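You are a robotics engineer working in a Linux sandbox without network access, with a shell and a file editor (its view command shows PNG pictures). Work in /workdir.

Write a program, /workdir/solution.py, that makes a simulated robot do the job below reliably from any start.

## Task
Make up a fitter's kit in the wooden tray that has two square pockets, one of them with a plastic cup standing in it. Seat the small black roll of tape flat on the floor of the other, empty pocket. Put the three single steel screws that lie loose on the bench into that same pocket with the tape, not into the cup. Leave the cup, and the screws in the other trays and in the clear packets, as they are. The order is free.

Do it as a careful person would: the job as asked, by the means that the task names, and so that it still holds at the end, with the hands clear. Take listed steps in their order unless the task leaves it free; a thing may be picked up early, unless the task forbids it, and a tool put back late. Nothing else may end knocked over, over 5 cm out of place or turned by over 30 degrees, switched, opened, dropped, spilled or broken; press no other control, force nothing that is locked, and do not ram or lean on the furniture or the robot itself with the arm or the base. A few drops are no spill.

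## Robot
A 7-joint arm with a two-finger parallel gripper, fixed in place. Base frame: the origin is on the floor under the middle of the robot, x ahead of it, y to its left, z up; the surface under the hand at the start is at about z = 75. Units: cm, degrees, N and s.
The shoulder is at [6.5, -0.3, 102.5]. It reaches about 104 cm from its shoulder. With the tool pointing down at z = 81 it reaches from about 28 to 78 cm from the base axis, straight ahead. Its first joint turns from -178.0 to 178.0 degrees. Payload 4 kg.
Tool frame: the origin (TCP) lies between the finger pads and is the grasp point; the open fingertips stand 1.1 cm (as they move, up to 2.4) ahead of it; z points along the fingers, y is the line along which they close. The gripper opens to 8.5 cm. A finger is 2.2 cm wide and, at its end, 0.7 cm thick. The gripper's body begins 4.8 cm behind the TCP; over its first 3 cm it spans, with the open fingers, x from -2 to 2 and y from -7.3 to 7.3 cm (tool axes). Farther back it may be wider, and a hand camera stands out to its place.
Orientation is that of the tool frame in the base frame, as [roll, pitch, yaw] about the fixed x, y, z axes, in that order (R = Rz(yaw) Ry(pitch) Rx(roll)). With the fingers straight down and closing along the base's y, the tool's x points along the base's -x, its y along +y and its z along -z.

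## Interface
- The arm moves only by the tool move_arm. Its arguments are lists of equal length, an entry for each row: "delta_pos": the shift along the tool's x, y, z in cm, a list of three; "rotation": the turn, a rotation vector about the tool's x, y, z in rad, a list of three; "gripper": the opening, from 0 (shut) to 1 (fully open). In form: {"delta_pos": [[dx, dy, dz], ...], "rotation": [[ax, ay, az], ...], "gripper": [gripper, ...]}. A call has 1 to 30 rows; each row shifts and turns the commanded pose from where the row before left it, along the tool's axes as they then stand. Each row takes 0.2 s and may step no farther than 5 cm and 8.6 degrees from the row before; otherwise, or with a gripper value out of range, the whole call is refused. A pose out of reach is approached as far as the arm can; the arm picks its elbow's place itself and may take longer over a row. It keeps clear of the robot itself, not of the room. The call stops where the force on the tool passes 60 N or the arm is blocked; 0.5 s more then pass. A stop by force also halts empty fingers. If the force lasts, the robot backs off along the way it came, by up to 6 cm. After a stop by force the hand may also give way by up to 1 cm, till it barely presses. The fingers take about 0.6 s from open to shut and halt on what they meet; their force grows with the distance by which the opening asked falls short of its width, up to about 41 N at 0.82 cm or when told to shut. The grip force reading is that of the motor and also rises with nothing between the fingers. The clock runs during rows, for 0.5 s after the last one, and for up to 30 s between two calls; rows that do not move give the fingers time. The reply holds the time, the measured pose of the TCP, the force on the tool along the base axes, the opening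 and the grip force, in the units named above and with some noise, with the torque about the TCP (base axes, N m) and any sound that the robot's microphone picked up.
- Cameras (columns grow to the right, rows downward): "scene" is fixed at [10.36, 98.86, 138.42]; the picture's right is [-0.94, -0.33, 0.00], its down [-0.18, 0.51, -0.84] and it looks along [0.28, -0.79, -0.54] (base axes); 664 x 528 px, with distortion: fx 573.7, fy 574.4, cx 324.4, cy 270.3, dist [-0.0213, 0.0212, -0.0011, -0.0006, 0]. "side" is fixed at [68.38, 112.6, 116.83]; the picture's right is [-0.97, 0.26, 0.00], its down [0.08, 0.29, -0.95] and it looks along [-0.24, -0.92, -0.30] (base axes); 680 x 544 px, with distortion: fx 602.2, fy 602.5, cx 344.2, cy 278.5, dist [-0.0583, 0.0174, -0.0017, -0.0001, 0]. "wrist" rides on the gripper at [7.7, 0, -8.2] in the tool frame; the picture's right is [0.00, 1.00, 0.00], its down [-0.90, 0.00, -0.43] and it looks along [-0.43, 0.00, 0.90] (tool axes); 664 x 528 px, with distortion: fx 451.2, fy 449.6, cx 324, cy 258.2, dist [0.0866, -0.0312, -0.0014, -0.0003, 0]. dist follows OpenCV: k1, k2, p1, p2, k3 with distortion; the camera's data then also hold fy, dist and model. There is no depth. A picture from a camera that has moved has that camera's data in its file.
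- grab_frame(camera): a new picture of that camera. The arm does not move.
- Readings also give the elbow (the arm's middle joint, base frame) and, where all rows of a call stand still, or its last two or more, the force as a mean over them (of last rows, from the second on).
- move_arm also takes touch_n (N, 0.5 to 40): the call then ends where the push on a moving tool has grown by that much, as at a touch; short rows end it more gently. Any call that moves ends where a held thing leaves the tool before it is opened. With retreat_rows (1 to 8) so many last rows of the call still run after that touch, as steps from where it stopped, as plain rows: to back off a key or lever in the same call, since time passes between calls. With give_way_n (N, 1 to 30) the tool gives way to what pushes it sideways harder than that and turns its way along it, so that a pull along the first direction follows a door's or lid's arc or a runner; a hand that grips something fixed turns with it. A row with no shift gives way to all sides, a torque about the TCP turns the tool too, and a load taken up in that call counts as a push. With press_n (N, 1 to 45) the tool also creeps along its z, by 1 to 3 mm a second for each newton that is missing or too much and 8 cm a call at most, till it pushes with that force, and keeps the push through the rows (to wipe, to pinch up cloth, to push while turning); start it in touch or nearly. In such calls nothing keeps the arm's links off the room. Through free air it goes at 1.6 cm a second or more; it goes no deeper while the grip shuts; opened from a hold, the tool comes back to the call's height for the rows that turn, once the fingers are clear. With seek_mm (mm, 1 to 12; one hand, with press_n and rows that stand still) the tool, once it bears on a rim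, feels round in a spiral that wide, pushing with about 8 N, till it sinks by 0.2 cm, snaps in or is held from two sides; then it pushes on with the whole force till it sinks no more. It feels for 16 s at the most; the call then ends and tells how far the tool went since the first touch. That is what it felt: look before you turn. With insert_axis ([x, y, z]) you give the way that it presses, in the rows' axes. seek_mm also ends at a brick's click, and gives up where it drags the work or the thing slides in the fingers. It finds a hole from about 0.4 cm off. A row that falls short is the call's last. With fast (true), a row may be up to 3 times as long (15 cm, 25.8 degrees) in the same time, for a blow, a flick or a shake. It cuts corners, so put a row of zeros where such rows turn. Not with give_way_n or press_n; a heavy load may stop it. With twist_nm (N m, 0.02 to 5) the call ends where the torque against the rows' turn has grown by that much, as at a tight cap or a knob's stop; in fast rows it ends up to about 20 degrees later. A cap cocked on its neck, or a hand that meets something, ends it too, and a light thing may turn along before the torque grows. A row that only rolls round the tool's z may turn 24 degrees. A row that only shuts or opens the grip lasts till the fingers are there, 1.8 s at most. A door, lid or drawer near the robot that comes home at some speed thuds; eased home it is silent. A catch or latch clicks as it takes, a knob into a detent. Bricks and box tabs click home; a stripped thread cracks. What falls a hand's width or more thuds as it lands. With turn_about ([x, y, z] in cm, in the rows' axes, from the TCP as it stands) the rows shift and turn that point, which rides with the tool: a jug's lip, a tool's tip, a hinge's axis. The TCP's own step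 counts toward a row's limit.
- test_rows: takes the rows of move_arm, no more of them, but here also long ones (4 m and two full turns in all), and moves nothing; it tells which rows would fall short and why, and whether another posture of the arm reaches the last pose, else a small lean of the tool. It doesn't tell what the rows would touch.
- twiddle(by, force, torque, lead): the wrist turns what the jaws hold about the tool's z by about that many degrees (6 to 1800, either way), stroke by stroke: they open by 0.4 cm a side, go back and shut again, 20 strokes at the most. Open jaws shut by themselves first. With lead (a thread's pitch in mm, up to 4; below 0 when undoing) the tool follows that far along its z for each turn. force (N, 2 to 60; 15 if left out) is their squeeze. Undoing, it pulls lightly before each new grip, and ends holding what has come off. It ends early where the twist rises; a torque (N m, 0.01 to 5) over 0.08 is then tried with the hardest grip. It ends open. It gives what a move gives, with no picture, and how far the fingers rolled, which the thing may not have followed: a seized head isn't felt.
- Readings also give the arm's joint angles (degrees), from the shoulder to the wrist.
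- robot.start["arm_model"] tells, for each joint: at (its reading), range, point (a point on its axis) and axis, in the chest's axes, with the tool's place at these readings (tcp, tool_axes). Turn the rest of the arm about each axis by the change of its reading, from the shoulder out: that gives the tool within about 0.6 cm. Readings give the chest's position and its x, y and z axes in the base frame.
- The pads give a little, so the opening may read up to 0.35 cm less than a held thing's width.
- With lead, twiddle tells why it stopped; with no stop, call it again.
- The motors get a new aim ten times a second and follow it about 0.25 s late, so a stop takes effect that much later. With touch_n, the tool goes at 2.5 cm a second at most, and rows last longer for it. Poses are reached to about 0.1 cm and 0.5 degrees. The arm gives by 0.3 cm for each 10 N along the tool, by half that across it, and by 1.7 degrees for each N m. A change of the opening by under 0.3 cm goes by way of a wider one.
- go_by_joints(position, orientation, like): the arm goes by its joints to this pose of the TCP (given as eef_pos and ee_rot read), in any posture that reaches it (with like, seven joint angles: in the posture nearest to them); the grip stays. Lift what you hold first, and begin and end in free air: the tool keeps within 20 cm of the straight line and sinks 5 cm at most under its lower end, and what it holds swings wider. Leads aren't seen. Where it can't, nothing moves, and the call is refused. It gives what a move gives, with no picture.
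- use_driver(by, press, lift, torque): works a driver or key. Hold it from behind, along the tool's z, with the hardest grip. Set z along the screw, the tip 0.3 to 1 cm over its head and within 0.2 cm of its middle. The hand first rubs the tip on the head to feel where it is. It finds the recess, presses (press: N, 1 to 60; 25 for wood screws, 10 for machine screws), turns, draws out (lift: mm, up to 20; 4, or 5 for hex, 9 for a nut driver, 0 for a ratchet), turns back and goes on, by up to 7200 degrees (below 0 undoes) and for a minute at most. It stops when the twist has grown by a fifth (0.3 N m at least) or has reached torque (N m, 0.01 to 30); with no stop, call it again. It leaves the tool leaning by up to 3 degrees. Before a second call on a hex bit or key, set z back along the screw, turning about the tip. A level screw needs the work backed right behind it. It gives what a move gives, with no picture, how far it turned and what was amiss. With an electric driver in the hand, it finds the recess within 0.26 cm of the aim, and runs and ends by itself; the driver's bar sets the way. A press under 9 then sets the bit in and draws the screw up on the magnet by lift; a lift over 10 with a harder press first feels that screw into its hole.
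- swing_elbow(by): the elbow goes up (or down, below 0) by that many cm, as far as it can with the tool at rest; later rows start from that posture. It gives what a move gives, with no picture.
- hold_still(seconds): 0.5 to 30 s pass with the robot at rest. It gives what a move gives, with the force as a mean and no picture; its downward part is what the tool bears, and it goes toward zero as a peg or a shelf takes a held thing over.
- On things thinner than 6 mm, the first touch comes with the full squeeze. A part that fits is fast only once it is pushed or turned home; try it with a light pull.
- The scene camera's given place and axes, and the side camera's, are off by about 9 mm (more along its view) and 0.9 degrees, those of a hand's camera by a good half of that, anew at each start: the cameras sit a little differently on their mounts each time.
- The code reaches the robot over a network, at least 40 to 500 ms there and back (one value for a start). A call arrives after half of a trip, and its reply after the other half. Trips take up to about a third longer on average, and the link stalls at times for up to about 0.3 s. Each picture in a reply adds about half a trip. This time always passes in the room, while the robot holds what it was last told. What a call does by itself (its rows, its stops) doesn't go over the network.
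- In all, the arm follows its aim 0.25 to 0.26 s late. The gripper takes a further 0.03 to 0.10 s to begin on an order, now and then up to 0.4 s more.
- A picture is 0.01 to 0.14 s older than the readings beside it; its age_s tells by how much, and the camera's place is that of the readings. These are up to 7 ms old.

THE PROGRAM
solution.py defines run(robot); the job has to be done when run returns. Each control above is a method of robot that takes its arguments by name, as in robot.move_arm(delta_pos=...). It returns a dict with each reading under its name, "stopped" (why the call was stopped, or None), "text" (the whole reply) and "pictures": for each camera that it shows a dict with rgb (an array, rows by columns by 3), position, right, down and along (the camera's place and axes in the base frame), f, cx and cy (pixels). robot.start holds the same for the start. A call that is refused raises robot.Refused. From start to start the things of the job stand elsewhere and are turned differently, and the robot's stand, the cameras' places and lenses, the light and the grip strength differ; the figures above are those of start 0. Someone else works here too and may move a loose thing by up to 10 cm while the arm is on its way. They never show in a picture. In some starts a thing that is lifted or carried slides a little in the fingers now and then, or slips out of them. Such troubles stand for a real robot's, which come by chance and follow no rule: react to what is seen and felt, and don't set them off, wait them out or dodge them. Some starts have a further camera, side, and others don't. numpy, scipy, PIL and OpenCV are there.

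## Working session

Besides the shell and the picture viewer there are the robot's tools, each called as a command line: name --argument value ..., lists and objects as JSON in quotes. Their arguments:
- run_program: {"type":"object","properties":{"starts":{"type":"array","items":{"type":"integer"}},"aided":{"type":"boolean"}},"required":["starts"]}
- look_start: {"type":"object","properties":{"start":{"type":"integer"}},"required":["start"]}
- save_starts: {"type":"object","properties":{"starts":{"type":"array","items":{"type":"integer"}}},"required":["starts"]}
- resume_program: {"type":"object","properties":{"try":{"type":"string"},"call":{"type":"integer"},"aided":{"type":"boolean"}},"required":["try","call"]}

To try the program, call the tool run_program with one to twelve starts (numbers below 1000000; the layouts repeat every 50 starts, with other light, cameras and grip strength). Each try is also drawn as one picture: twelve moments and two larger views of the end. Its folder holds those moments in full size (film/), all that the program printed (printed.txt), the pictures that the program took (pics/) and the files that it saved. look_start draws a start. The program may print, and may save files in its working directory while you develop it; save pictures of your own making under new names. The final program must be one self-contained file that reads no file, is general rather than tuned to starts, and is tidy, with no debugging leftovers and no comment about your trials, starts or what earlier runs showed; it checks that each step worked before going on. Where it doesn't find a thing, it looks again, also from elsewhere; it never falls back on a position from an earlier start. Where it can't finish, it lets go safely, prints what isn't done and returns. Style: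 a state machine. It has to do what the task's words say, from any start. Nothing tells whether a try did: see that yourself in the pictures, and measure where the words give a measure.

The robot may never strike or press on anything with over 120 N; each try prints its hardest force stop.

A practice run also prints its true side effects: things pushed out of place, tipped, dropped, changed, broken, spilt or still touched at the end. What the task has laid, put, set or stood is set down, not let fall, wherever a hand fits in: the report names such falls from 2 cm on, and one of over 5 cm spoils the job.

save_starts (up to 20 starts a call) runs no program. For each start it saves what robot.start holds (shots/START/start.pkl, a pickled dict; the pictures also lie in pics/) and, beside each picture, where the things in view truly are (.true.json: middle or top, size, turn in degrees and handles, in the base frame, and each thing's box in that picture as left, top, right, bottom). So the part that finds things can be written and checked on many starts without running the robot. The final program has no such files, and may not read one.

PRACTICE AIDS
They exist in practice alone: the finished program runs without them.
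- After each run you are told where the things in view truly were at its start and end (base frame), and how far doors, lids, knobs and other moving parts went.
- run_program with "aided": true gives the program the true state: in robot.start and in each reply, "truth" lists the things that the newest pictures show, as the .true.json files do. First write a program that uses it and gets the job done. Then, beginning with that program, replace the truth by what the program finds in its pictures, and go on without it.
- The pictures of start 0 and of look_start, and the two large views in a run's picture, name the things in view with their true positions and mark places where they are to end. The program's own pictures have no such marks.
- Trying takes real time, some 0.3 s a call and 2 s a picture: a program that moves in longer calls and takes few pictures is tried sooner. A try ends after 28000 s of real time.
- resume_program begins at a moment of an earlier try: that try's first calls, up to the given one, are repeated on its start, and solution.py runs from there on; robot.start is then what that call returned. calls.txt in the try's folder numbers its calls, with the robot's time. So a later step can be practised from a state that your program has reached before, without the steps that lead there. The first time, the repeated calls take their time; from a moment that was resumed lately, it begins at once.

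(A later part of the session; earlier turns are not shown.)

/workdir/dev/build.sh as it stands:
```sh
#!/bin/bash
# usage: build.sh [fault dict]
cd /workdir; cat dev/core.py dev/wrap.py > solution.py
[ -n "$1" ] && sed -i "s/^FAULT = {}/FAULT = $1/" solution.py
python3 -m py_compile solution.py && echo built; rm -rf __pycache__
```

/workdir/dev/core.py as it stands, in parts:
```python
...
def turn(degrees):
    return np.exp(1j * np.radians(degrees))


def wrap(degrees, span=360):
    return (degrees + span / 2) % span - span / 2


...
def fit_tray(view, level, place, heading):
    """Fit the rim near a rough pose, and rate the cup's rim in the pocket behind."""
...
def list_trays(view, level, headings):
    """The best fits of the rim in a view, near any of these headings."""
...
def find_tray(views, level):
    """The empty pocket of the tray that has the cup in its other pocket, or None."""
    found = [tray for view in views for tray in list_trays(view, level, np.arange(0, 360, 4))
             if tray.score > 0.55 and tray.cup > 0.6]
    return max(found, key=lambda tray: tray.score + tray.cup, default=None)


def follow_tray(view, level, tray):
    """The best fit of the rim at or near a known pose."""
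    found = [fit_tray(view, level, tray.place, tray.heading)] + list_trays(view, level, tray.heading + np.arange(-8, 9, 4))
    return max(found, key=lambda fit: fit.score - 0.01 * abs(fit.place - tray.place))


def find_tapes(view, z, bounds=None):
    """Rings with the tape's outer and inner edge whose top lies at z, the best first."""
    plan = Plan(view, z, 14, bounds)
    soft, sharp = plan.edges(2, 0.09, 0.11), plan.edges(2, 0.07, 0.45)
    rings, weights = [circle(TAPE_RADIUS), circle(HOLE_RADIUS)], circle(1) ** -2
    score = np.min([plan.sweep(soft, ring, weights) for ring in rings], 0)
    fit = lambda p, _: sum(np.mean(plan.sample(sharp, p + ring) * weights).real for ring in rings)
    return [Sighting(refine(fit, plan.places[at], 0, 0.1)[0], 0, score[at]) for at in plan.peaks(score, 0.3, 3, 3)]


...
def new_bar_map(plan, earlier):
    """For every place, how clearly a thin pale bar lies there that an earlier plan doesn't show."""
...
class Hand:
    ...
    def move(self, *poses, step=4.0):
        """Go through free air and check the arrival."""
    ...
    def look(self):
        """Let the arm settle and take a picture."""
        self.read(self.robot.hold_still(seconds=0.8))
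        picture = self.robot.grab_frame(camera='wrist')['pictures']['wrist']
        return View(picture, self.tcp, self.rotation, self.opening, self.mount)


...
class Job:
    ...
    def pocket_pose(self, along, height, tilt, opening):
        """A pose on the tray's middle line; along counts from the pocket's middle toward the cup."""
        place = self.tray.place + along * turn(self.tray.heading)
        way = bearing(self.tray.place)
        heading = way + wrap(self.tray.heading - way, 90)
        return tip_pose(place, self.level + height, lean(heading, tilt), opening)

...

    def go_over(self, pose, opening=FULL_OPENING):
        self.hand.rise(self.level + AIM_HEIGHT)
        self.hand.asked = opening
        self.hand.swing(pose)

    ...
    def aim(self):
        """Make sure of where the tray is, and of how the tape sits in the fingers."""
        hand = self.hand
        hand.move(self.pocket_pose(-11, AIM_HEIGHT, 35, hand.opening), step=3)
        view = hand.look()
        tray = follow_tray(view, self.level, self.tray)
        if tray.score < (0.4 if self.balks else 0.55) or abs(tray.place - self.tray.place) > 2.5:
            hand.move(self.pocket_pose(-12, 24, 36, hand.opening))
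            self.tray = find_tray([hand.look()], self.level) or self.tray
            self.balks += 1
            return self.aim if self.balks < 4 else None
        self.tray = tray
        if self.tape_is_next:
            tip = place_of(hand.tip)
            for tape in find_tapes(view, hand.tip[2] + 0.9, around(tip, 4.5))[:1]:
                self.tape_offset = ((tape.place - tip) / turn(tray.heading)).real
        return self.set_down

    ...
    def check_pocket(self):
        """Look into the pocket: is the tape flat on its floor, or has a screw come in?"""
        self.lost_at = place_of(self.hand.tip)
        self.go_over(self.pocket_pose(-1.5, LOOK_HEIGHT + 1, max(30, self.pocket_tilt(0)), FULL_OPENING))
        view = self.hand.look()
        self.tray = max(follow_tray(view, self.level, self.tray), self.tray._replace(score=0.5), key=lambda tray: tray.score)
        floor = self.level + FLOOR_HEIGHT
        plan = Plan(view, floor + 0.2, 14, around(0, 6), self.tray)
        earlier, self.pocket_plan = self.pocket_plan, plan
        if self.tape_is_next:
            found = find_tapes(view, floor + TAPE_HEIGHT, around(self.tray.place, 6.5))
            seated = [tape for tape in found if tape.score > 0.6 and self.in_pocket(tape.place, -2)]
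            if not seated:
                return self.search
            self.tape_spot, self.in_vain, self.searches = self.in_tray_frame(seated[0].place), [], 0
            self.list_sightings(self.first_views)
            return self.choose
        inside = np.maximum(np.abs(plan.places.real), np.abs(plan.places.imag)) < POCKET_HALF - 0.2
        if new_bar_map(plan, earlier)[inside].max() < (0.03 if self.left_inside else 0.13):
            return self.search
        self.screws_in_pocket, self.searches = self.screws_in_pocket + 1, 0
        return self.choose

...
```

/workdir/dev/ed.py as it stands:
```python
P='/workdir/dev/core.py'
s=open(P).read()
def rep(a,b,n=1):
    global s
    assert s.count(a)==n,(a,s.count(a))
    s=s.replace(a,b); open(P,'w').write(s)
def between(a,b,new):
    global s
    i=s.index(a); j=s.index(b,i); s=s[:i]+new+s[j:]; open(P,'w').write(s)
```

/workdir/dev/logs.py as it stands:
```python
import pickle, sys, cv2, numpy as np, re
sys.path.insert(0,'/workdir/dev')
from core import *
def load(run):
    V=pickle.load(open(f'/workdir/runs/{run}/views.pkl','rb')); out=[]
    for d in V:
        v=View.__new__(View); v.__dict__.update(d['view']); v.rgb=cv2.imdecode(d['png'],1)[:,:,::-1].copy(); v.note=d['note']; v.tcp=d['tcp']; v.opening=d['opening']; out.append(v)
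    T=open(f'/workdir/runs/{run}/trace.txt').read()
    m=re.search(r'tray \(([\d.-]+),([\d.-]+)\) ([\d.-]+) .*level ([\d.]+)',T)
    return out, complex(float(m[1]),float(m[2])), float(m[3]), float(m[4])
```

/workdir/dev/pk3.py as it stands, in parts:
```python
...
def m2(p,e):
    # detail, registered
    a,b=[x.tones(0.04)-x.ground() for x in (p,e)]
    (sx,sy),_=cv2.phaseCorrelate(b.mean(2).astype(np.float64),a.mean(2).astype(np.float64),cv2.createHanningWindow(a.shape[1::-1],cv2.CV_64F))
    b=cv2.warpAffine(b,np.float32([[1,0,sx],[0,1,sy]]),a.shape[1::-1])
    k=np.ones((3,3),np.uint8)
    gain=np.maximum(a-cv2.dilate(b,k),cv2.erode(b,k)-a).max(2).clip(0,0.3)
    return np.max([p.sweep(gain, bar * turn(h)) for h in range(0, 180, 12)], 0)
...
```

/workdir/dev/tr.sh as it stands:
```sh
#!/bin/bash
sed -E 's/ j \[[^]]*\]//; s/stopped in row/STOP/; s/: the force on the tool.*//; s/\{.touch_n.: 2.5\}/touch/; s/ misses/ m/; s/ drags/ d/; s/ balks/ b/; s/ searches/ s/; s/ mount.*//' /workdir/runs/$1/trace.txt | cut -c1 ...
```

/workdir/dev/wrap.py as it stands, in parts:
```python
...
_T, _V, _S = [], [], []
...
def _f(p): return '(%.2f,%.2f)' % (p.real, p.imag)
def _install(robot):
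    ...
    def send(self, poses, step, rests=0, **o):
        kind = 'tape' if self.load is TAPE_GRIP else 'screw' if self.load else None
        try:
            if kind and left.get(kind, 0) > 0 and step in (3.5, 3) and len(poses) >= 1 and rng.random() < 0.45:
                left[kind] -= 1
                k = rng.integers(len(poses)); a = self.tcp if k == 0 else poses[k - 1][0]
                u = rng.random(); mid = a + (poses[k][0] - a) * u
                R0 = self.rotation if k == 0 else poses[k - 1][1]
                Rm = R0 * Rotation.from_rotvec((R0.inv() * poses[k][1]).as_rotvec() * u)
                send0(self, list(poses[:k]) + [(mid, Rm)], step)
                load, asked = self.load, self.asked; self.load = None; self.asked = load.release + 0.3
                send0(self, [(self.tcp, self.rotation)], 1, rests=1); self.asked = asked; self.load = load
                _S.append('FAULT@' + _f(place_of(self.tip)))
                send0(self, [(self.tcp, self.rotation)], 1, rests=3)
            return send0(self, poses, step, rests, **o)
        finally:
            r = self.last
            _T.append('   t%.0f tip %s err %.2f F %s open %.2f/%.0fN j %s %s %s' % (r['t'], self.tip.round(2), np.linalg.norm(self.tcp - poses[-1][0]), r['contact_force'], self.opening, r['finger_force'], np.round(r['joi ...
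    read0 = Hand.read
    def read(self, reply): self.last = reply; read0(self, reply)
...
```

View /workdir/tmp/pk.png

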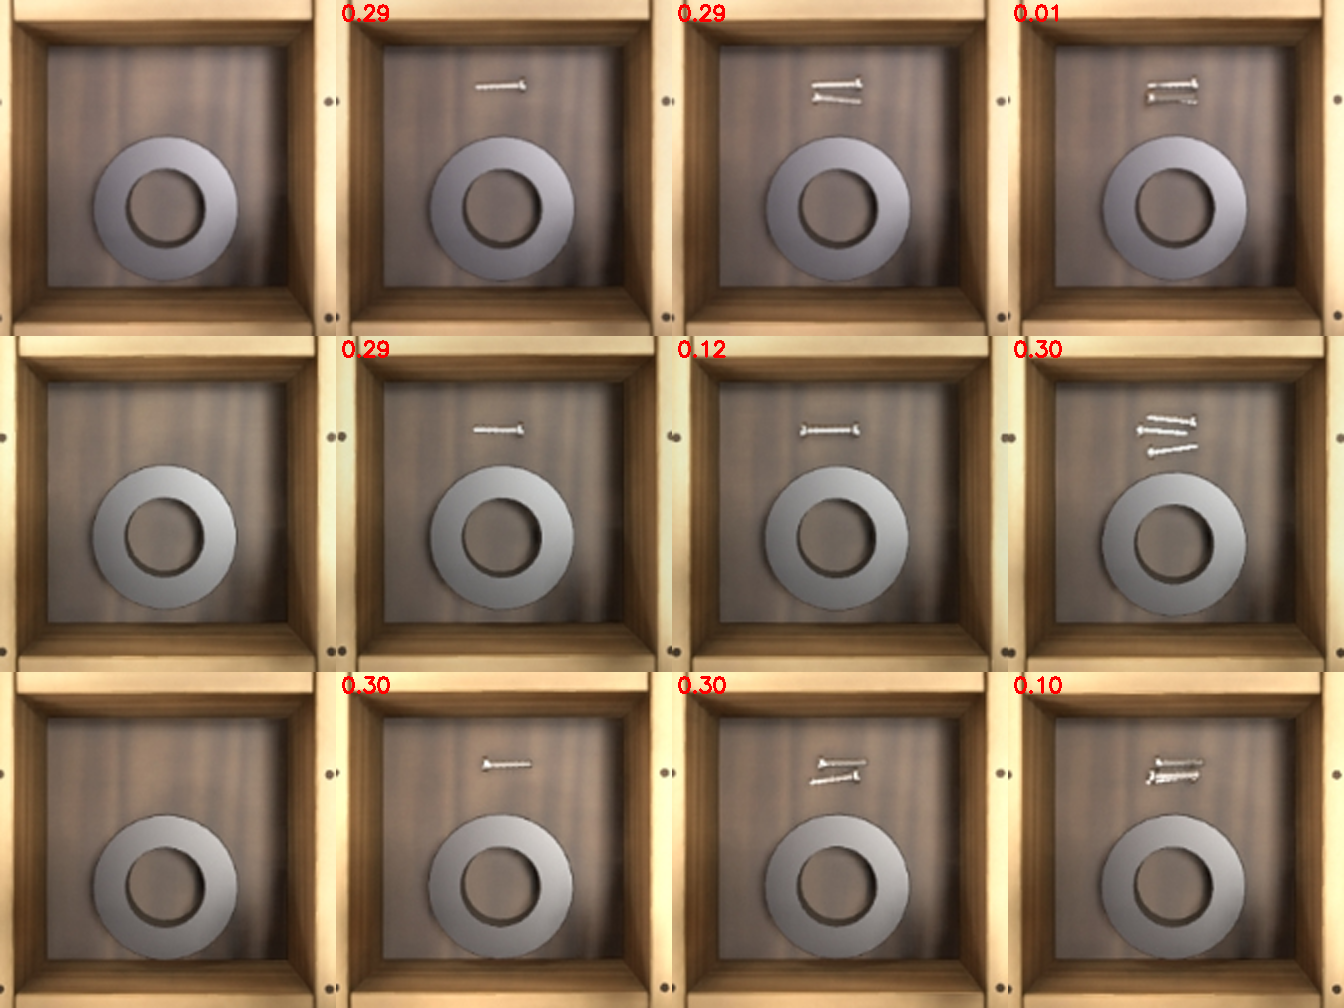

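```bash
cd /workdir; cat > tmp/e.py <<'E'
import sys; sys.path.insert(0,'/workdir/dev')
from ed import *
rep("""        if new_bar_map(plan, earlier)[inside].max() < (0.03 if self.left_inside else 0.13):
""","""        if not self.left_inside and new_bar_map(plan, earlier)[inside].max() < 0.13:
""")
rep('''        """Look into the pocket: is the tape flat on its floor, or has a screw come in?"""
''','''        """Look into the pocket: is the tape flat on its floor, or has a screw come in?

        One screw can hide another, so a screw also counts if the fingers felt it till they were deep in the pocket.
        """
''')
E
python3 tmp/e.py; rm -rf dev/__pycache__; dev/tr.sh 021_start210 | tail -42;  dev/tr.sh 021_start216 | awk '/^CHECK_POCKET/{n++} n>=3' | head -50
```

```text
   t167 tip [84.8   7.96 88.18] err 0.14 F [0.0, 0.3, 0.1] open 8.52/0N  
  sightings (28.86,40.18) 0.45 cpu 0.3
  tray (86.36,8.25) 9.0 s0.76 c0.80 level 75.28 offset -0.50
CHOOSE m 0 d 0 b 0 s 0 in 2
  target (28.86,40.18) 16 s0.45 
INSPECT m 0 d 0 b 0 s 0 in 2
   t173 tip [28.1  38.83 86.71] err 0.59 F [0.0, 0.1, -0.2] open 8.52/0N  
  target (28.80,40.16) 16 s0.45 
PINCH_SCREW m 0 d 0 b 0 s 0 in 2
   t177 tip [28.58 40.05 81.82] err 0.24 F [-0.4, -0.7, 0.5] open 2.87/0N  
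   t180 tip [28.85 40.02 76.09] err 0.15 F [0.3, -0.2, 1.1] open 2.87/0N touch 
   t182 tip [28.68 40.18 75.  ] err 0.54 F [-0.5, -0.2, -0.5] open 2.87/0N touch STOP 8
   t184 tip [28.77 40.23 74.97] err 0.11 F [0.0, 0.7, 0.8] open 1.81/6N  
   t186 tip [28.78 40.14 81.83] err 0.12 F [-0.7, 0.8, -0.1] open 1.81/6N  
CARRY m 0 d 0 b 0 s 0 in 2
   t186 tip [28.74 40.18 82.93] err 0.08 F [0.4, 0.7, -0.2] open 1.81/5N  
   t189 tip [40.33 59.92 82.67] err 0.48 F [0.0, 0.0, 0.8] open 1.81/5N  
   t194 tip [74.23  6.02 82.87] err 0.44 F [0.8, 0.0, 0.3] open 1.81/5N  
AIM m 0 d 0 b 0 s 0 in 2
   t195 tip [75.53  6.48 85.6 ] err 0.05 F [-0.2, -0.6, -0.2] open 1.81/6N  
  tray (86.24,8.22) 9.0 s0.76 c0.00 level 75.28 offset -0.50
SET_DOWN m 0 d 0 b 0 s 0 in 2
   t199 tip [88.16  8.87 80.27] err 0.40 F [-0.5, -0.6, 0.7] open 1.76/6N  
   t201 tip [88.42  8.53 77.88] err 1.57 F [0.2, -1.0, 0.0] open 1.76/6N touch STOP 7
   t202 tip [88.71  8.65 82.67] err 0.20 F [-0.3, 0.0, -0.7] open 1.76/6N  
AIM m 0 d 0 b 1 s 0 in 2
   t205 tip [75.38  6.41 85.85] err 0.28 F [0.3, 0.8, 0.5] open 1.76/5N  
  tray (86.25,8.24) 8.9 s0.77 c0.00 level 75.28 offset -0.50
SET_DOWN m 0 d 0 b 1 s 0 in 2
   t209 tip [88.08  8.52 79.98] err 0.19 F [0.1, -0.9, 0.9] open 1.76/5N  
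   t211 tip [88.85  8.7  76.28] err 0.15 F [-0.4, -0.1, -0.3] open 1.76/6N touch 
   t212 tip [88.86  8.67 76.37] err 0.03 F [-1.3, -0.9, -0.4] open 2.09/0N  
   t217 tip [88.69  8.71 82.91] err 0.09 F [-0.4, 0.7, -0.5] open 2.36/0N  
CHECK_POCKET m 0 d 0 b 1 s 0 in 2
   t218 tip [88.16  8.45 85.7 ] err 0.24 F [-0.4, 1.1, 0.2] open 2.36/0N  
   t219 tip [84.76  7.91 88.09] err 0.11 F [-0.3, 0.4, 0.0] open 8.48/0N  
  sightings  cpu 0.3
  tray (86.31,8.30) 8.9 s0.77 c0.77 level 75.28 offset -0.50
CHOOSE m 0 d 0 b 1 s 0 in 3
  target (28.80,40.16) 16 s0.45 
FINISH m 0 d 0 b 1 s 0 in 3
   t223 tip [84.83  7.96 97.33] err 0.11 F [-0.2, 0.0, -0.4] open 8.48/0N  
CHECK_POCKET m 0 d 0 b 0 s 0 in 1
   t185 tip [83.54  7.96 85.38] err 0.15 F [0.1, 0.4, -0.6] open 2.35/0N  
   t187 tip [79.85  7.3  88.04] err 0.08 F [1.1, -0.1, -0.2] open 8.51/0N  
  sightings (45.15,37.00) 0.51 cpu 0.3
  tray (81.51,7.65) 11.2 s0.78 c0.94 level 75.21 offset -0.50
CHOOSE m 0 d 0 b 0 s 0 in 2
  target (45.15,37.00) 17 s0.51 
INSPECT m 0 d 0 b 0 s 0 in 2
   t193 tip [43.49 35.61 87.01] err 0.21 F [0.7, 0.5, 0.2] open 8.51/0N  
  target (45.17,36.95) 18 s0.46 
PINCH_SCREW m 0 d 0 b 0 s 0 in 2
   t198 tip [45.31 36.94 81.68] err 0.14 F [-1.1, -0.2, -0.5] open 2.89/0N  
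   t201 tip [45.07 37.01 76.08] err 0.15 F [0.1, -0.2, 0.5] open 2.89/0N touch 
   t203 tip [45.21 36.87 75.17] err 0.77 F [0.3, -0.5, -0.1] open 2.89/0N touch STOP 7
   t205 tip [45.21 36.87 75.11] err 0.00 F [-0.3, -0.5, -0.6] open 1.74/6N  
   t206 tip [45.21 36.87 75.18] err 0.01 F [-0.2, 0.0, 0.5] open 2.94/0N  
   t208 tip [45.13 37.02 81.64] err 0.10 F [0.7, 0.4, -0.9] open 2.94/0N  
INSPECT m 1 d 0 b 0 s 0 in 2
   t209 tip [45.21 36.98 85.56] err 0.11 F [-0.3, 0.9, -0.4] open 2.94/0N  
   t212 tip [43.71 35.55 86.97] err 0.05 F [0.5, 0.6, -1.0] open 8.50/0N  
  target (45.20,36.96) 18 s0.47 
DRAG_SCREW m 1 d 0 b 0 s 0 in 2
   t216 tip [45.92 34.18 81.76] err 0.09 F [-0.8, -0.1, 0.7] open 0.00/28N  
   t220 tip [45.64 34.11 75.88] err 0.26 F [-0.4, 0.2, 0.4] open 0.00/27N touch 
   t222 tip [45.97 34.14 74.95] err 0.55 F [0.6, -0.3, -0.3] open 0.00/28N touch STOP 8
   t224 tip [45.08 37.81 74.96] err 0.10 F [0.6, 0.0, 0.0] open 0.00/27N {'press_n': 2} 
   t225 tip [45.19 37.23 76.9 ] err 0.06 F [0.0, -0.3, 1.1] open 0.00/27N  
INSPECT m 1 d 1 b 0 s 0 in 2
   t227 tip [45.27 37.24 85.44] err 0.11 F [-0.2, 0.2, -1.2] open 0.00/27N  
   t229 tip [43.15 37.93 87.13] err 0.14 F [0.1, 0.2, 0.7] open 8.52/0N  
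  target (44.68,39.04) 7 s0.39 
PINCH_SCREW m 1 d 1 b 0 s 0 in 2
   t234 tip [44.69 38.98 81.76] err 0.08 F [-0.7, 0.8, -0.2] open 2.84/0N  
   t237 tip [44.64 38.98 75.9 ] err 0.13 F [-0.6, 0.3, -1.1] open 2.84/0N touch 
   t239 tip [44.79 39.21 75.  ] err 0.63 F [-0.7, 0.5, 1.3] open 2.84/0N touch STOP 7
   t240 tip [44.82 39.18 75.  ] err 0.16 F [0.0, 0.0, 2.1] open 2.90/0N  
   t242 tip [44.81 39.23 74.98] err 0.06 F [-0.1, 1.3, 5.0] open 1.81/8N  
   t243 tip [44.57 39.02 81.36] err 0.31 F [0.6, -0.2, -0.7] open 1.81/7N  
CARRY m 1 d 1 b 0 s 0 in 2
   t244 tip [44.58 38.97 82.82] err 0.05 F [1.0, -1.3, 0.2] open 1.81/7N  
   t247 tip [51.01 45.42 82.77] err 0.04 F [0.4, -0.3, -0.2] open 1.81/7N  
   t250 tip [69.79  5.36 82.8 ] err 0.07 F [0.3, -0.5, 0.5] open 1.81/8N  
AIM m 1 d 1 b 0 s 0 in 2
   t252 tip [70.69  5.43 85.55] err 0.09 F [1.3, 0.1, 0.1] open 1.81/8N  
  tray (81.43,7.61) 11.0 s0.78 c0.00 level 75.21 offset -0.50
SET_DOWN m 1 d 1 b 0 s 0 in 2
   t256 tip [83.41  8.06 79.96] err 0.09 F [0.2, -1.0, 0.0] open 1.81/8N  
   t259 tip [83.9   8.04 76.2 ] err 0.09 F [0.0, -0.1, 0.4] open 1.81/8N touch 
   t260 tip [83.87  8.08 76.27] err 0.07 F [0.1, -0.6, -0.5] open 2.30/0N  
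   t262 tip [83.88  8.04 82.84] err 0.06 F [0.4, -0.1, 0.4] open 2.30/0N  
```

```bash
cd /workdir; python3 - <<'E'
s=open('dev/wrap.py').read()
if "left.get('tray')" not in s:
    s=s.replace("""                finally:
                    if name in ('survey', 'search', 'check_pocket')""","""                finally:
                    if name == 'carry' and left.get('tray') and rng.random() < 0.6:
                        left['tray'] -= 1; d = rng.uniform(3, 9) * turn(rng.uniform(0, 360)); self.tray = self.tray._replace(place=self.tray.place + d, heading=self.tray.heading + rng.uniform(-20, 20)); _S.append('TRAY' + _f(d))
                    if name in ('survey', 'search', 'check_pocket')""")
    open('dev/wrap.py','w').write(s)
E
dev/build.sh "dict(tray=2,screw=1)"
```

```text
built
```

run_program --starts '[250,252,253,261,264]'

```text
start 250: the program ran to its end; ended at 363 s after 175 calls; force stops 0; side effects: none; picture: runs/022_start250/film.png
truly, at the start (base frame, cm): black insulating tape middle [24.2, 48.2, 75.9], turned 8.0 degrees; screw middle [37.6, 54.6, 75.2], turned -146.0 degrees; screw middle [33.1, 55.1, 75.2], turned -72.0 degrees; screw middle [25.8, 33.5, 75.2], turned -175.0 degrees
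truly, at the end (base frame, cm): black insulating tape middle [80.0, 12.8, 76.6], turned -62.0 degrees; divided wooden tray near part top [81.3, 13.0, 75.7], turned 10.0 degrees; screw middle [84.1, 13.4, 75.9], turned 98.0 degrees; screw middle [83.5, 13.4, 75.9], turned -80.0 degrees; screw middle [82.7, 13.3, 75.9], turned 113.0 degrees; divided wooden tray middle [85.6, 13.7, 77.9], turned 10.0 degrees; plastic cup middle [90.3, 14.6, 79.5], turned -91.0 degrees; screw tray middle [79.8, 27.7, 77.9], turned -29.0 degrees; oil bottle cap middle [62.4, 15.5, 76.6], turned 111.0 degrees; clear wrapper middle [66.0, 24.4, 75.6], its own corners [[62.2, 24.5, 75.6], [66.6, 20.7, 76.4], [69.8, 24.1, 75.3], [65.3, 28.0, 76.2]], 100% lying open; small oil bottle middle [60.3, 14.6, 76.5], turned 111.0 degrees; blanking plate middle [98.3, 17.4, 76.5], turned 32.0 degrees; pink string middle [62.2, 19.1, 75.4]; blanking plate middle [100.5, 10.8, 76.1], turned 149.0 degrees; blanking plate middle [100.4, 15.3, 75.5], turned 8.0 degrees; piano switch rocker middle [72.5, 34.2, 76.6], turned to -0.0 degrees (shut 0.0, open 10.0)
truly, parts that move: piano switch rocker turns from 0 (shut) to 10 (open) degrees: 0 at the start, 0 to 0 on the way, 0 at the end; piano switch rocker turns from 0 (shut) to 10 (open) degrees: 0 at the start, 0 to 0 on the way, 0 at the end; earbud case lid turns from 0 (shut) to 100 (open) degrees: -0 at the start, -0 to -0 on the way, -0 at the end; piano switch rocker turns from 0 (shut) to 10 (open) degrees: -0 at the start, -0 to -0 on the way, -0 at the end; piano switch rocker turns from 0 (shut) to 10 (open) degrees: -0 at the start, -0 to -0 on the way, -0 at the end; piano switch rocker turns from 0 (shut) to 10 (open) degrees: 0 at the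 start, 0 to 0 on the way, 0 at the end; piano switch rocker turns from 0 (shut) to 10 (open) degrees: -0 at the start, -0 to -0 on the way, -0 at the end; piano switch rocker turns from 0 (shut) to 10 (open) degrees: -0 at the start, -0 to -0 on the way, -0 at the end
V | i T c DROP i | SEARCH | i T c a s k | i p c FAULT@(58.24,37.71) TRAY(7.13,-2.85) DROP SEARCH | i p c TRAY(4.35,-6.11) a a s k | i p c a s k | i p c a s k | .

start 252: the program ran to its end; ended at 109 s after 60 calls; force stops 0; side effects: none; picture: runs/022_start252/film.png
truly, at the start (base frame, cm): black insulating tape middle [41.1, 60.2, 75.9], turned -136.0 degrees; screw middle [40.7, 66.5, 75.2], turned 170.0 degrees; screw middle [42.7, 78.2, 75.2], turned 117.0 degrees; screw middle [43.2, 53.7, 75.2], turned 90.0 degrees; blanking plate middle [50.4, 32.4, 76.8], turned 180.0 degrees; blanking plate middle [56.8, 33.5, 78.2], turned -97.0 degrees; earbud case lid middle [44.9, 18.2, 77.4], turned to -0.0 degrees (shut 0.0, open 100.0); green bottle cap middle [54.1, 26.2, 76.2], turned -90.0 degrees; blanking plate middle [55.6, 30.0, 76.5], turned -180.0 degrees; blanking plate middle [55.3, 32.7, 76.6], turned 37.0 degrees; spare phone middle [36.4, 28.2, 75.5], turned -82.0 degrees; earbud case middle [44.9, 18.3, 76.0], turned -42.0 degrees; fennel sachet middle [55.5, 26.1, 75.4], its own corners [[51.4, 29.6, 75.4], [51.4, 22.6, 75.4], [59.5, 22.6, 75.4], [59.5, 29.6, 75.4]], 100% lying open; blanking plate middle [59.2, 33.9, 76.4], turned -97.0 degrees; blanking plate middle [62.6, 31.1, 77.4], turned 152.0 degrees; socket insert middle [62.1, 32.2, 76.0], turned 7.0 degrees
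truly, at the end (base frame, cm): black insulating tape middle [41.2, 60.0, 75.9], turned -135.0 degrees; screw middle [40.7, 66.5, 75.2], turned 170.0 degrees; screw middle [42.7, 78.2, 75.2], turned 117.0 degrees; screw middle [43.2, 53.7, 75.2], turned 90.0 degrees; clear wrapper middle [58.4, 72.5, 75.4], its own corners [[61.3, 66.8, 75.2], [63.0, 76.7, 75.2], [56.0, 78.3, 75.5], [53.5, 68.6, 75.2]], 98% lying open; blanking plate middle [50.4, 32.4, 76.8], turned 180.0 degrees; wrapped screw packet middle [66.6, 57.4, 75.7], its own corners [[68.4, 55.8, 75.7], [67.5, 59.6, 75.6], [64.7, 58.9, 75.7], [65.7, 55.2, 75.7]], 100% lying open; blanking plate middle [56.8, 33.5, 78.2], turned -97.0 degrees; piano switch rocker middle [67.9, 52.3, 77.1], turned to 0.0 degrees (shut 0.0, open 10.0); clear switch sleeve middle [67.4, 54.2, 76.1], its own corners [[71.0, 49.1, 76.2], [67.8, 60.6, 75.9], [63.9, 59.6, 75.9], [66.9, 47.9, 76.2]], 83% lying open; blanking plate middle [55.3, 32.7, 76.6], turned 37.0 degrees; wrapped piano switch middle [67.9, 52.3, 76.1], turned 105.0 degrees; spare phone middle [36.4, 28.2, 75.5], turned -82.0 degrees; blanking plate middle [59.2, 33.9, 76.4], turned -97.0 degrees; blanking plate middle [55.6, 30.0, 76.5], turned -180.0 degrees; packed screw middle [69.5, 65.7, 75.5], turned -105.0 degrees
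truly, parts that move: earbud case lid turns from 0 (shut) to 100 (open) degrees: -0 at the start, -0 to -0 on the way, -0 at the end; piano switch rocker turns from 0 (shut) to 10 (open) degrees: 0 at the start, 0 to 0 on the way, 0 at the end
Not done: the tape is not seated in the pocket.
Not done: only 0 of 3 screws are in the pocket.
V | i T c TRAY(-3.70,5.38) a a a a .

start 253: the program ran to its end; ended at 227 s after 119 calls; force stops 0; side effects: screw was dropped, not set down; screw was let fall 8 cm into its place; picture: runs/022_start253/film.png
truly, at the start (base frame, cm): black insulating tape middle [34.3, 43.2, 75.9], turned -146.0 degrees; screw middle [45.6, 40.8, 75.2], turned 89.0 degrees; screw middle [37.8, 73.6, 75.2], turned 58.0 degrees; screw middle [48.7, 65.4, 75.2], turned -92.0 degrees
truly, at the end (base frame, cm): black insulating tape middle [85.2, 17.4, 76.6], turned 168.0 degrees; screw middle [73.3, 16.0, 75.4], turned 104.0 degrees; screw middle [37.8, 73.6, 75.2], turned 58.0 degrees; screw middle [48.7, 65.4, 75.2], turned -92.0 degrees; oil bottle cap middle [67.4, 20.5, 76.6], turned 111.0 degrees; small oil bottle middle [65.3, 19.6, 76.5], turned 111.0 degrees; pink string middle [67.2, 24.1, 75.4]; clear wrapper middle [71.0, 29.4, 75.6], its own corners [[67.2, 29.5, 75.6], [71.6, 25.7, 76.4], [74.8, 29.1, 75.3], [70.3, 33.0, 76.2]], 100% lying open; blanking plate middle [62.6, 31.1, 77.4], turned 152.0 degrees; black phone middle [54.9, 15.1, 75.9], turned -71.0 degrees; socket insert middle [62.1, 32.2, 76.0], turned 7.0 degrees; green bottle cap middle [54.1, 26.2, 76.2], turned -90.0 degrees; fennel sachet middle [55.5, 26.1, 75.4], its own corners [[51.4, 29.6, 75.4], [51.4, 22.6, 75.4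], [59.5, 22.6, 75.4], [59.5, 29.6, 75.4]], 100% lying open; divided wooden tray middle [90.8, 18.6, 77.9], turned 11.0 degrees; blanking plate middle [55.6, 30.0, 76.5], turned -180.0 degrees; blanking plate middle [56.8, 33.5, 78.2], turned -97.0 degrees
truly, parts that move: piano switch rocker turns from 0 (shut) to 10 (open) degrees: 0 at the start, 0 to 0 on the way, 0 at the end; earbud case lid turns from 0 (shut) to 100 (open) degrees: -0 at the start, -0 to -0 on the way, -0 at the end; piano switch rocker turns from 0 (shut) to 10 (open) degrees: 0 at the start, 0 to 0 on the way, 0 at the end; piano switch rocker turns from 0 (shut) to 10 (open) degrees: -0 at the start, -0 to -0 on the way, -0 at the end
Not done: only 0 of 3 screws are in the pocket.
V | i T c a s k | i p c a FAULT@(75.22,15.49) DROP SEARCH | i d i p c TRAY(-7.82,-0.82) a a a a .

start 261: the program ran to its end; ended at 316 s after 160 calls; force stops 0; side effects: none; picture: runs/022_start261/film.png
truly, at the start (base frame, cm): black insulating tape middle [29.2, 27.3, 75.9], turned 103.0 degrees; screw middle [45.0, 54.4, 75.2], turned -47.0 degrees; screw middle [45.9, 67.3, 75.2], turned -145.0 degrees; screw middle [26.1, 33.2, 75.2], turned 63.0 degrees; jute sacking middle [52.4, -14.4, 76.0], its own corners [[32.2, 8.5, 75.3], [41.9, -44.6, 75.2], [74.9, -38.6, 75.4], [64.6, 12.4, 75.4]], 70% lying open; black phone middle [49.9, 5.1, 75.9], turned -71.0 degrees; earbud case lid middle [39.9, 8.2, 77.4], turned to -0.0 degrees (shut 0.0, open 100.0); earbud case middle [39.9, 8.4, 76.0], turned -42.0 degrees; small oil bottle middle [60.3, 9.7, 76.5], turned 111.0 degrees; green bottle cap middle [49.1, 16.2, 76.2], turned -90.0 degrees; oil bottle cap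 middle [62.4, 10.5, 76.6], turned 111.0 degrees; fennel sachet middle [50.5, 16.1, 75.4], its own corners [[46.4, 19.6, 75.4], [46.4, 12.6, 75.4], [54.5, 12.6, 75.4], [54.5, 19.6, 75.4]], 100% lying open; blanking plate middle [50.6, 20.0, 76.5], turned -180.0 degrees; pink string middle [62.2, 14.1, 75.4]; blanking plate middle [45.4, 22.4, 76.8], turned 180.0 degrees; blanking plate middle [51.8, 23.5, 78.2], turned -97.0 degrees
truly, at the end (base frame, cm): black insulating tape middle [79.9, 7.1, 76.6], turned 60.0 degrees; divided wooden tray near part top [81.4, 7.5, 75.7], turned 12.0 degrees; screw middle [84.4, 7.8, 75.9], turned -77.0 degrees; screw middle [83.4, 7.8, 75.9], turned 111.0 degrees; screw middle [83.9, 7.8, 75.9], turned 102.0 degrees; divided wooden tray middle [85.6, 8.4, 77.9], turned 12.0 degrees; plastic cup middle [90.3, 9.3, 79.5], turned -89.0 degrees; screw tray middle [79.8, 22.7, 77.9], turned -29.0 degrees; oil bottle cap middle [62.4, 10.5, 76.6], turned 111.0 degrees; clear wrapper middle [65.9, 19.4, 75.6], its own corners [[62.2, 19.5, 75.6], [66.6, 15.7, 76.4], [69.8, 19.1, 75.3], [65.3, 23.1, 76.2]], 100% lying open; small oil bottle middle [60.3, 9.7, 76.5], turned 111.0 degrees; pink string middle [62.2, 14.1, 75.4]; blanking plate middle [98.3, 12.4, 76.5], turned 32.0 degrees; blanking plate middle [100.5, 5.8, 76.1], turned 149.0 degrees; blanking plate middle [100.4, 10.3, 75.5], turned 8.0 degrees; blanking plate middle [102.4, 8.2, 76.5], turned -32.0 degrees
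truly, parts that move: earbud case lid turns from 0 (shut) to 100 (open) degrees: -0 at the start, -0 to -0 on the way, -0 at the end; piano switch rocker turns from 0 (shut) to 10 (open) degrees: 0 at the start, 0 to 0 on the way, 0 at the end; piano switch rocker turns from 0 (shut) to 10 (open) degrees: 0 at the start, 0 to 0 on the way, 0 at the end; piano switch rocker turns from 0 (shut) to 10 (open) degrees: -0 at the start, -0 to -0 on the way, 0 at the end; piano switch rocker turns from 0 (shut) to 10 (open) degrees: 0 at the start, 0 to 0 on the way, 0 at the end
V | i T c TRAY(5.75,1.09) a a s k | i p c FAULT@(35.96,49.24) TRAY(5.44,-6.58) DROP SEARCH | i p c a a s k | i p c a s k | i d i p c a s k | .

start 264: the program ran to its end; ended at 238 s after 128 calls; force stops 0; side effects: screw was dropped, not set down; screw was let fall 19 cm into its place; picture: runs/022_start264/film.png
truly, at the start (base frame, cm): black insulating tape middle [50.1, 39.9, 76.0], turned 6.0 degrees; divided wooden tray near part top [86.5, 7.7, 75.7], turned 11.0 degrees; screw middle [42.9, 54.1, 75.2], turned 30.0 degrees; screw middle [50.0, 48.5, 75.2], turned 117.0 degrees; screw middle [30.1, 47.2, 75.2], turned -34.0 degrees; earbud case lid middle [44.9, 8.2, 77.4], turned to -0.0 degrees (shut 0.0, open 100.0); blanking plate middle [50.4, 22.4, 76.8], turned 180.0 degrees; earbud case middle [44.9, 8.3, 76.0], turned -42.0 degrees; spare phone middle [36.4, 18.2, 75.5], turned -82.0 degrees; green bottle cap middle [54.1, 16.2, 76.2], turned -90.0 degrees; blanking plate middle [56.8, 23.5, 78.2], turned -97.0 degrees; blanking plate middle [55.6, 20.0, 76.5], turned -180.0 degrees; blanking plate middle [55.3, 22.7, 76.6], turned 37.0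 degrees; fennel sachet middle [55.5, 16.1, 75.4], its own corners [[51.4, 19.6, 75.4], [51.4, 12.6, 75.4], [59.5, 12.6, 75.4], [59.5, 19.6, 75.4]], 100% lying open; black phone middle [54.9, 5.1, 75.9], turned -71.0 degrees; blanking plate middle [59.2, 23.9, 76.4], turned -97.0 degrees
truly, at the end (base frame, cm): black insulating tape middle [85.0, 7.4, 76.6], turned -25.0 degrees; divided wooden tray near part top [86.5, 7.7, 75.7], turned 11.0 degrees; screw middle [72.4, 4.9, 75.4], turned -86.0 degrees; screw middle [50.0, 48.5, 75.2], turned 117.0 degrees; screw middle [30.1, 47.2, 75.2], turned -34.0 degrees; oil bottle cap middle [67.4, 10.5, 76.6], turned 111.0 degrees; small oil bottle middle [65.3, 9.6, 76.5], turned 111.0 degrees; pink string middle [67.2, 14.1, 75.4]; clear wrapper middle [71.0, 19.4, 75.6], its own corners [[67.2, 19.5, 75.6], [71.6, 15.7, 76.4], [74.8, 19.1, 75.3], [70.3, 23.0, 76.2]], 100% lying open; black phone middle [54.9, 5.1, 75.9], turned -71.0 degrees; blanking plate middle [62.6, 21.1, 77.4], turned 152.0 degrees; divided wooden tray middle [90.8, 8.5, 77.9], turned 11.0 degrees; socket insert middle [62.1, 22.2, 76.0], turned 7.0 degrees; fennel sachet middle [55.5, 16.1, 75.4], its own corners [[51.4, 19.6, 75.4], [51.4, 12.6, 75.4], [59.5, 12.6, 75.4], [59.5, 19.6, 75.4]], 100% lying open; green bottle cap middle [54.1, 16.2, 76.2], turned -90.0 degrees; screw tray middle [84.8, 22.7, 77.9], turned -29.0 degrees
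truly, parts that move: earbud case lid turns from 0 (shut) to 100 (open) degrees: -0 at the start, -0 to -0 on the way, -0 at the end; piano switch rocker turns from 0 (shut) to 10 (open) degrees: -0 at the start, -0 to -0 on the way, 0 at the end; piano switch rocker turns from 0 (shut) to 10 (open) degrees: 0 at the start, 0 to 0 on the way, 0 at the end; piano switch rocker turns from 0 (shut) to 10 (open) degrees: -0 at the start, -0 to -0 on the way, -0 at the end; piano switch rocker turns from 0 (shut) to 10 (open) degrees: 0 at the start, 0 to 0 on the way, 0 at the end
Not done: only 0 of 3 screws are in the pocket.
V | i T c TRAY(0.63,-7.17) a a s k | i p c TRAY(-4.06,-4.81) a a a FAULT@(70.76,3.84) DROP SEARCH | i p c a a a a .
```

```bash
cd /workdir; cat > tmp/t.py <<'E'
import sys; sys.path.insert(0,'/workdir/dev')
from logs import *
ims=[]
for run in ('022_start252','022_start253','022_start264'):
    views,place,heading,level=load(run)
    A=[v for v in views if v.note=='aim']
    print(run,place,heading)
    for v in A[-8:][:4]:
        print('  ',v.tcp.round(1),[(np.round(t.place,1),round(t.heading),round(t.score,2),round(t.cup,2)) for t in list_trays(v,level,np.arange(0,360,4))])
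    ims.append(np.hstack([cv2.resize(v.rgb,None,fx=.6,fy=.6) for v in A[-8:][:3]]))
cv2.imwrite('tmp/a.png',np.vstack(ims)[:,:,::-1])
E
python3 tmp/t.py | sed 's/np.float64//g; s/np.complex128//g'
```

```text
022_start252 (86.44+17.65j) 11.2
   [70.7 22.2 87.3] [((86.4+17.7j), -169, (0.4), (0.29)), ((77.1+15.9j), 11, (0.33), (0.24)), ((82.6+34j), -29, (0.43), (0.0))]
   [ 69.5  21.9 100.8] [((86.4+17.7j), 11, (0.8), (0.37)), ((95.7+19.5j), -169, (0.81), (0.41)), ((87+31.4j), 151, (0.39), (0.35))]
   [70.4 22.2 87.5] [((77.1+15.8j), 11, (0.33), (0.24)), ((84.6+27j), -79, (0.36), (0.24)), ((82.5+34j), -29, (0.44), (0.0))]
   [ 69.7  22.2 101.1] [((86.4+17.7j), 11, (0.8), (0.43)), ((95.6+19.5j), -169, (0.82), (0.41)), ((82.5+33.9j), -29, (0.42), (0.32))]
022_start253 (86.4+17.63j) 11.3
   [66.5 14.8 87.6] []
   [ 65.4  14.7 101.4] [((86.3+17.7j), 11, (0.76), (0.09)), ((77.1+15.8j), 12, (0.38), (0.35)), ((82.5+33.8j), -28, (0.45), (0.16))]
   [66.6 14.9 87.5] []
   [ 65.4  14.5 101.2] [((86.3+17.7j), 11, (0.76), (0.08)), ((82.5+33.8j), -28, (0.45), (0.14)), ((77.1+15.8j), 12, (0.39), (0.35))]
022_start264 (86.53+7.76j) 11.1
   [70.1  4.  87.4] [((86.5+7.7j), -169, (0.44), (0.33)), ((77.2+5.9j), 11, (0.35), (0.23))]
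   [ 69.    4.3 101. ] [((86.5+7.7j), 11, (0.81), (0.45)), ((95.7+9.6j), -169, (0.82), (0.39)), ((83.1+7j), 11, (0.5), (0.45))]
   [70.2  3.9 87.7] [((86.5+7.8j), -168, (0.44), (0.32)), ((77.2+5.8j), 12, (0.36), (0.26))]
   [ 69.    4.2 101.3] [((86.5+7.7j), 11, (0.81), (0.47)), ((95.7+9.6j), -169, (0.82), (0.38)), ((83.1+7j), 11, (0.5), (0.48))]
```

View /workdir/tmp/a.png

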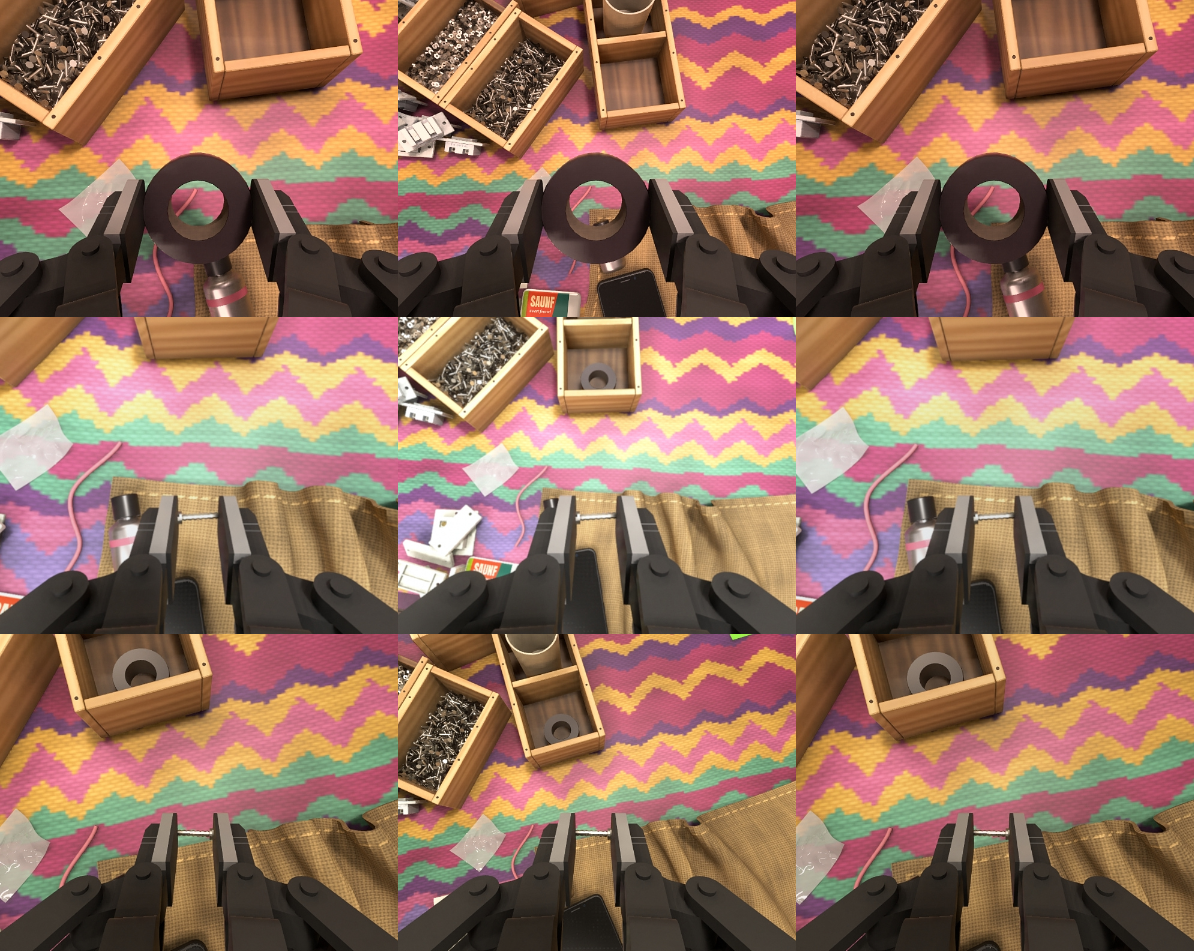

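```bash
cd /workdir; cat > tmp/e.py <<'E'
import sys; sys.path.insert(0,'/workdir/dev')
from ed import *
between("def follow_tray","def find_tapes",'''def follow_tray(view, level, tray, turned_by=8):
    """The best fit of the rim at or near a known pose."""
    found = list_trays(view, level, tray.heading + np.arange(-turned_by, turned_by + 1, 4))
    found.append(fit_tray(view, level, tray.place, tray.heading))
    return max(found, key=lambda fit: fit.score - 0.01 * abs(fit.place - tray.place))


''')
rep("""            hand.move(self.pocket_pose(-12, 24, 36, hand.opening))
            self.tray = find_tray([hand.look()], self.level) or self.tray
""","""            hand.move(self.pocket_pose(-8 - 2 * self.balks, 22 + 3 * self.balks, 38, hand.opening))
            self.update_tray(hand.look(), 60)
""")
rep("""        self.tray = max(follow_tray(view, self.level, self.tray), self.tray._replace(score=0.5), key=lambda tray: tray.score)
""","""        self.update_tray(view)
""")
rep("""    def go_over(self""","""    def update_tray(self, view, turned_by=8):
        tray = follow_tray(view, self.level, self.tray, turned_by)
        if tray.score > 0.55:
            self.tray = tray

    def go_over(self""")
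E
python3 tmp/e.py; rm -rf dev/__pycache__; dev/build.sh "dict(tray=3)"
```

```text
built
```

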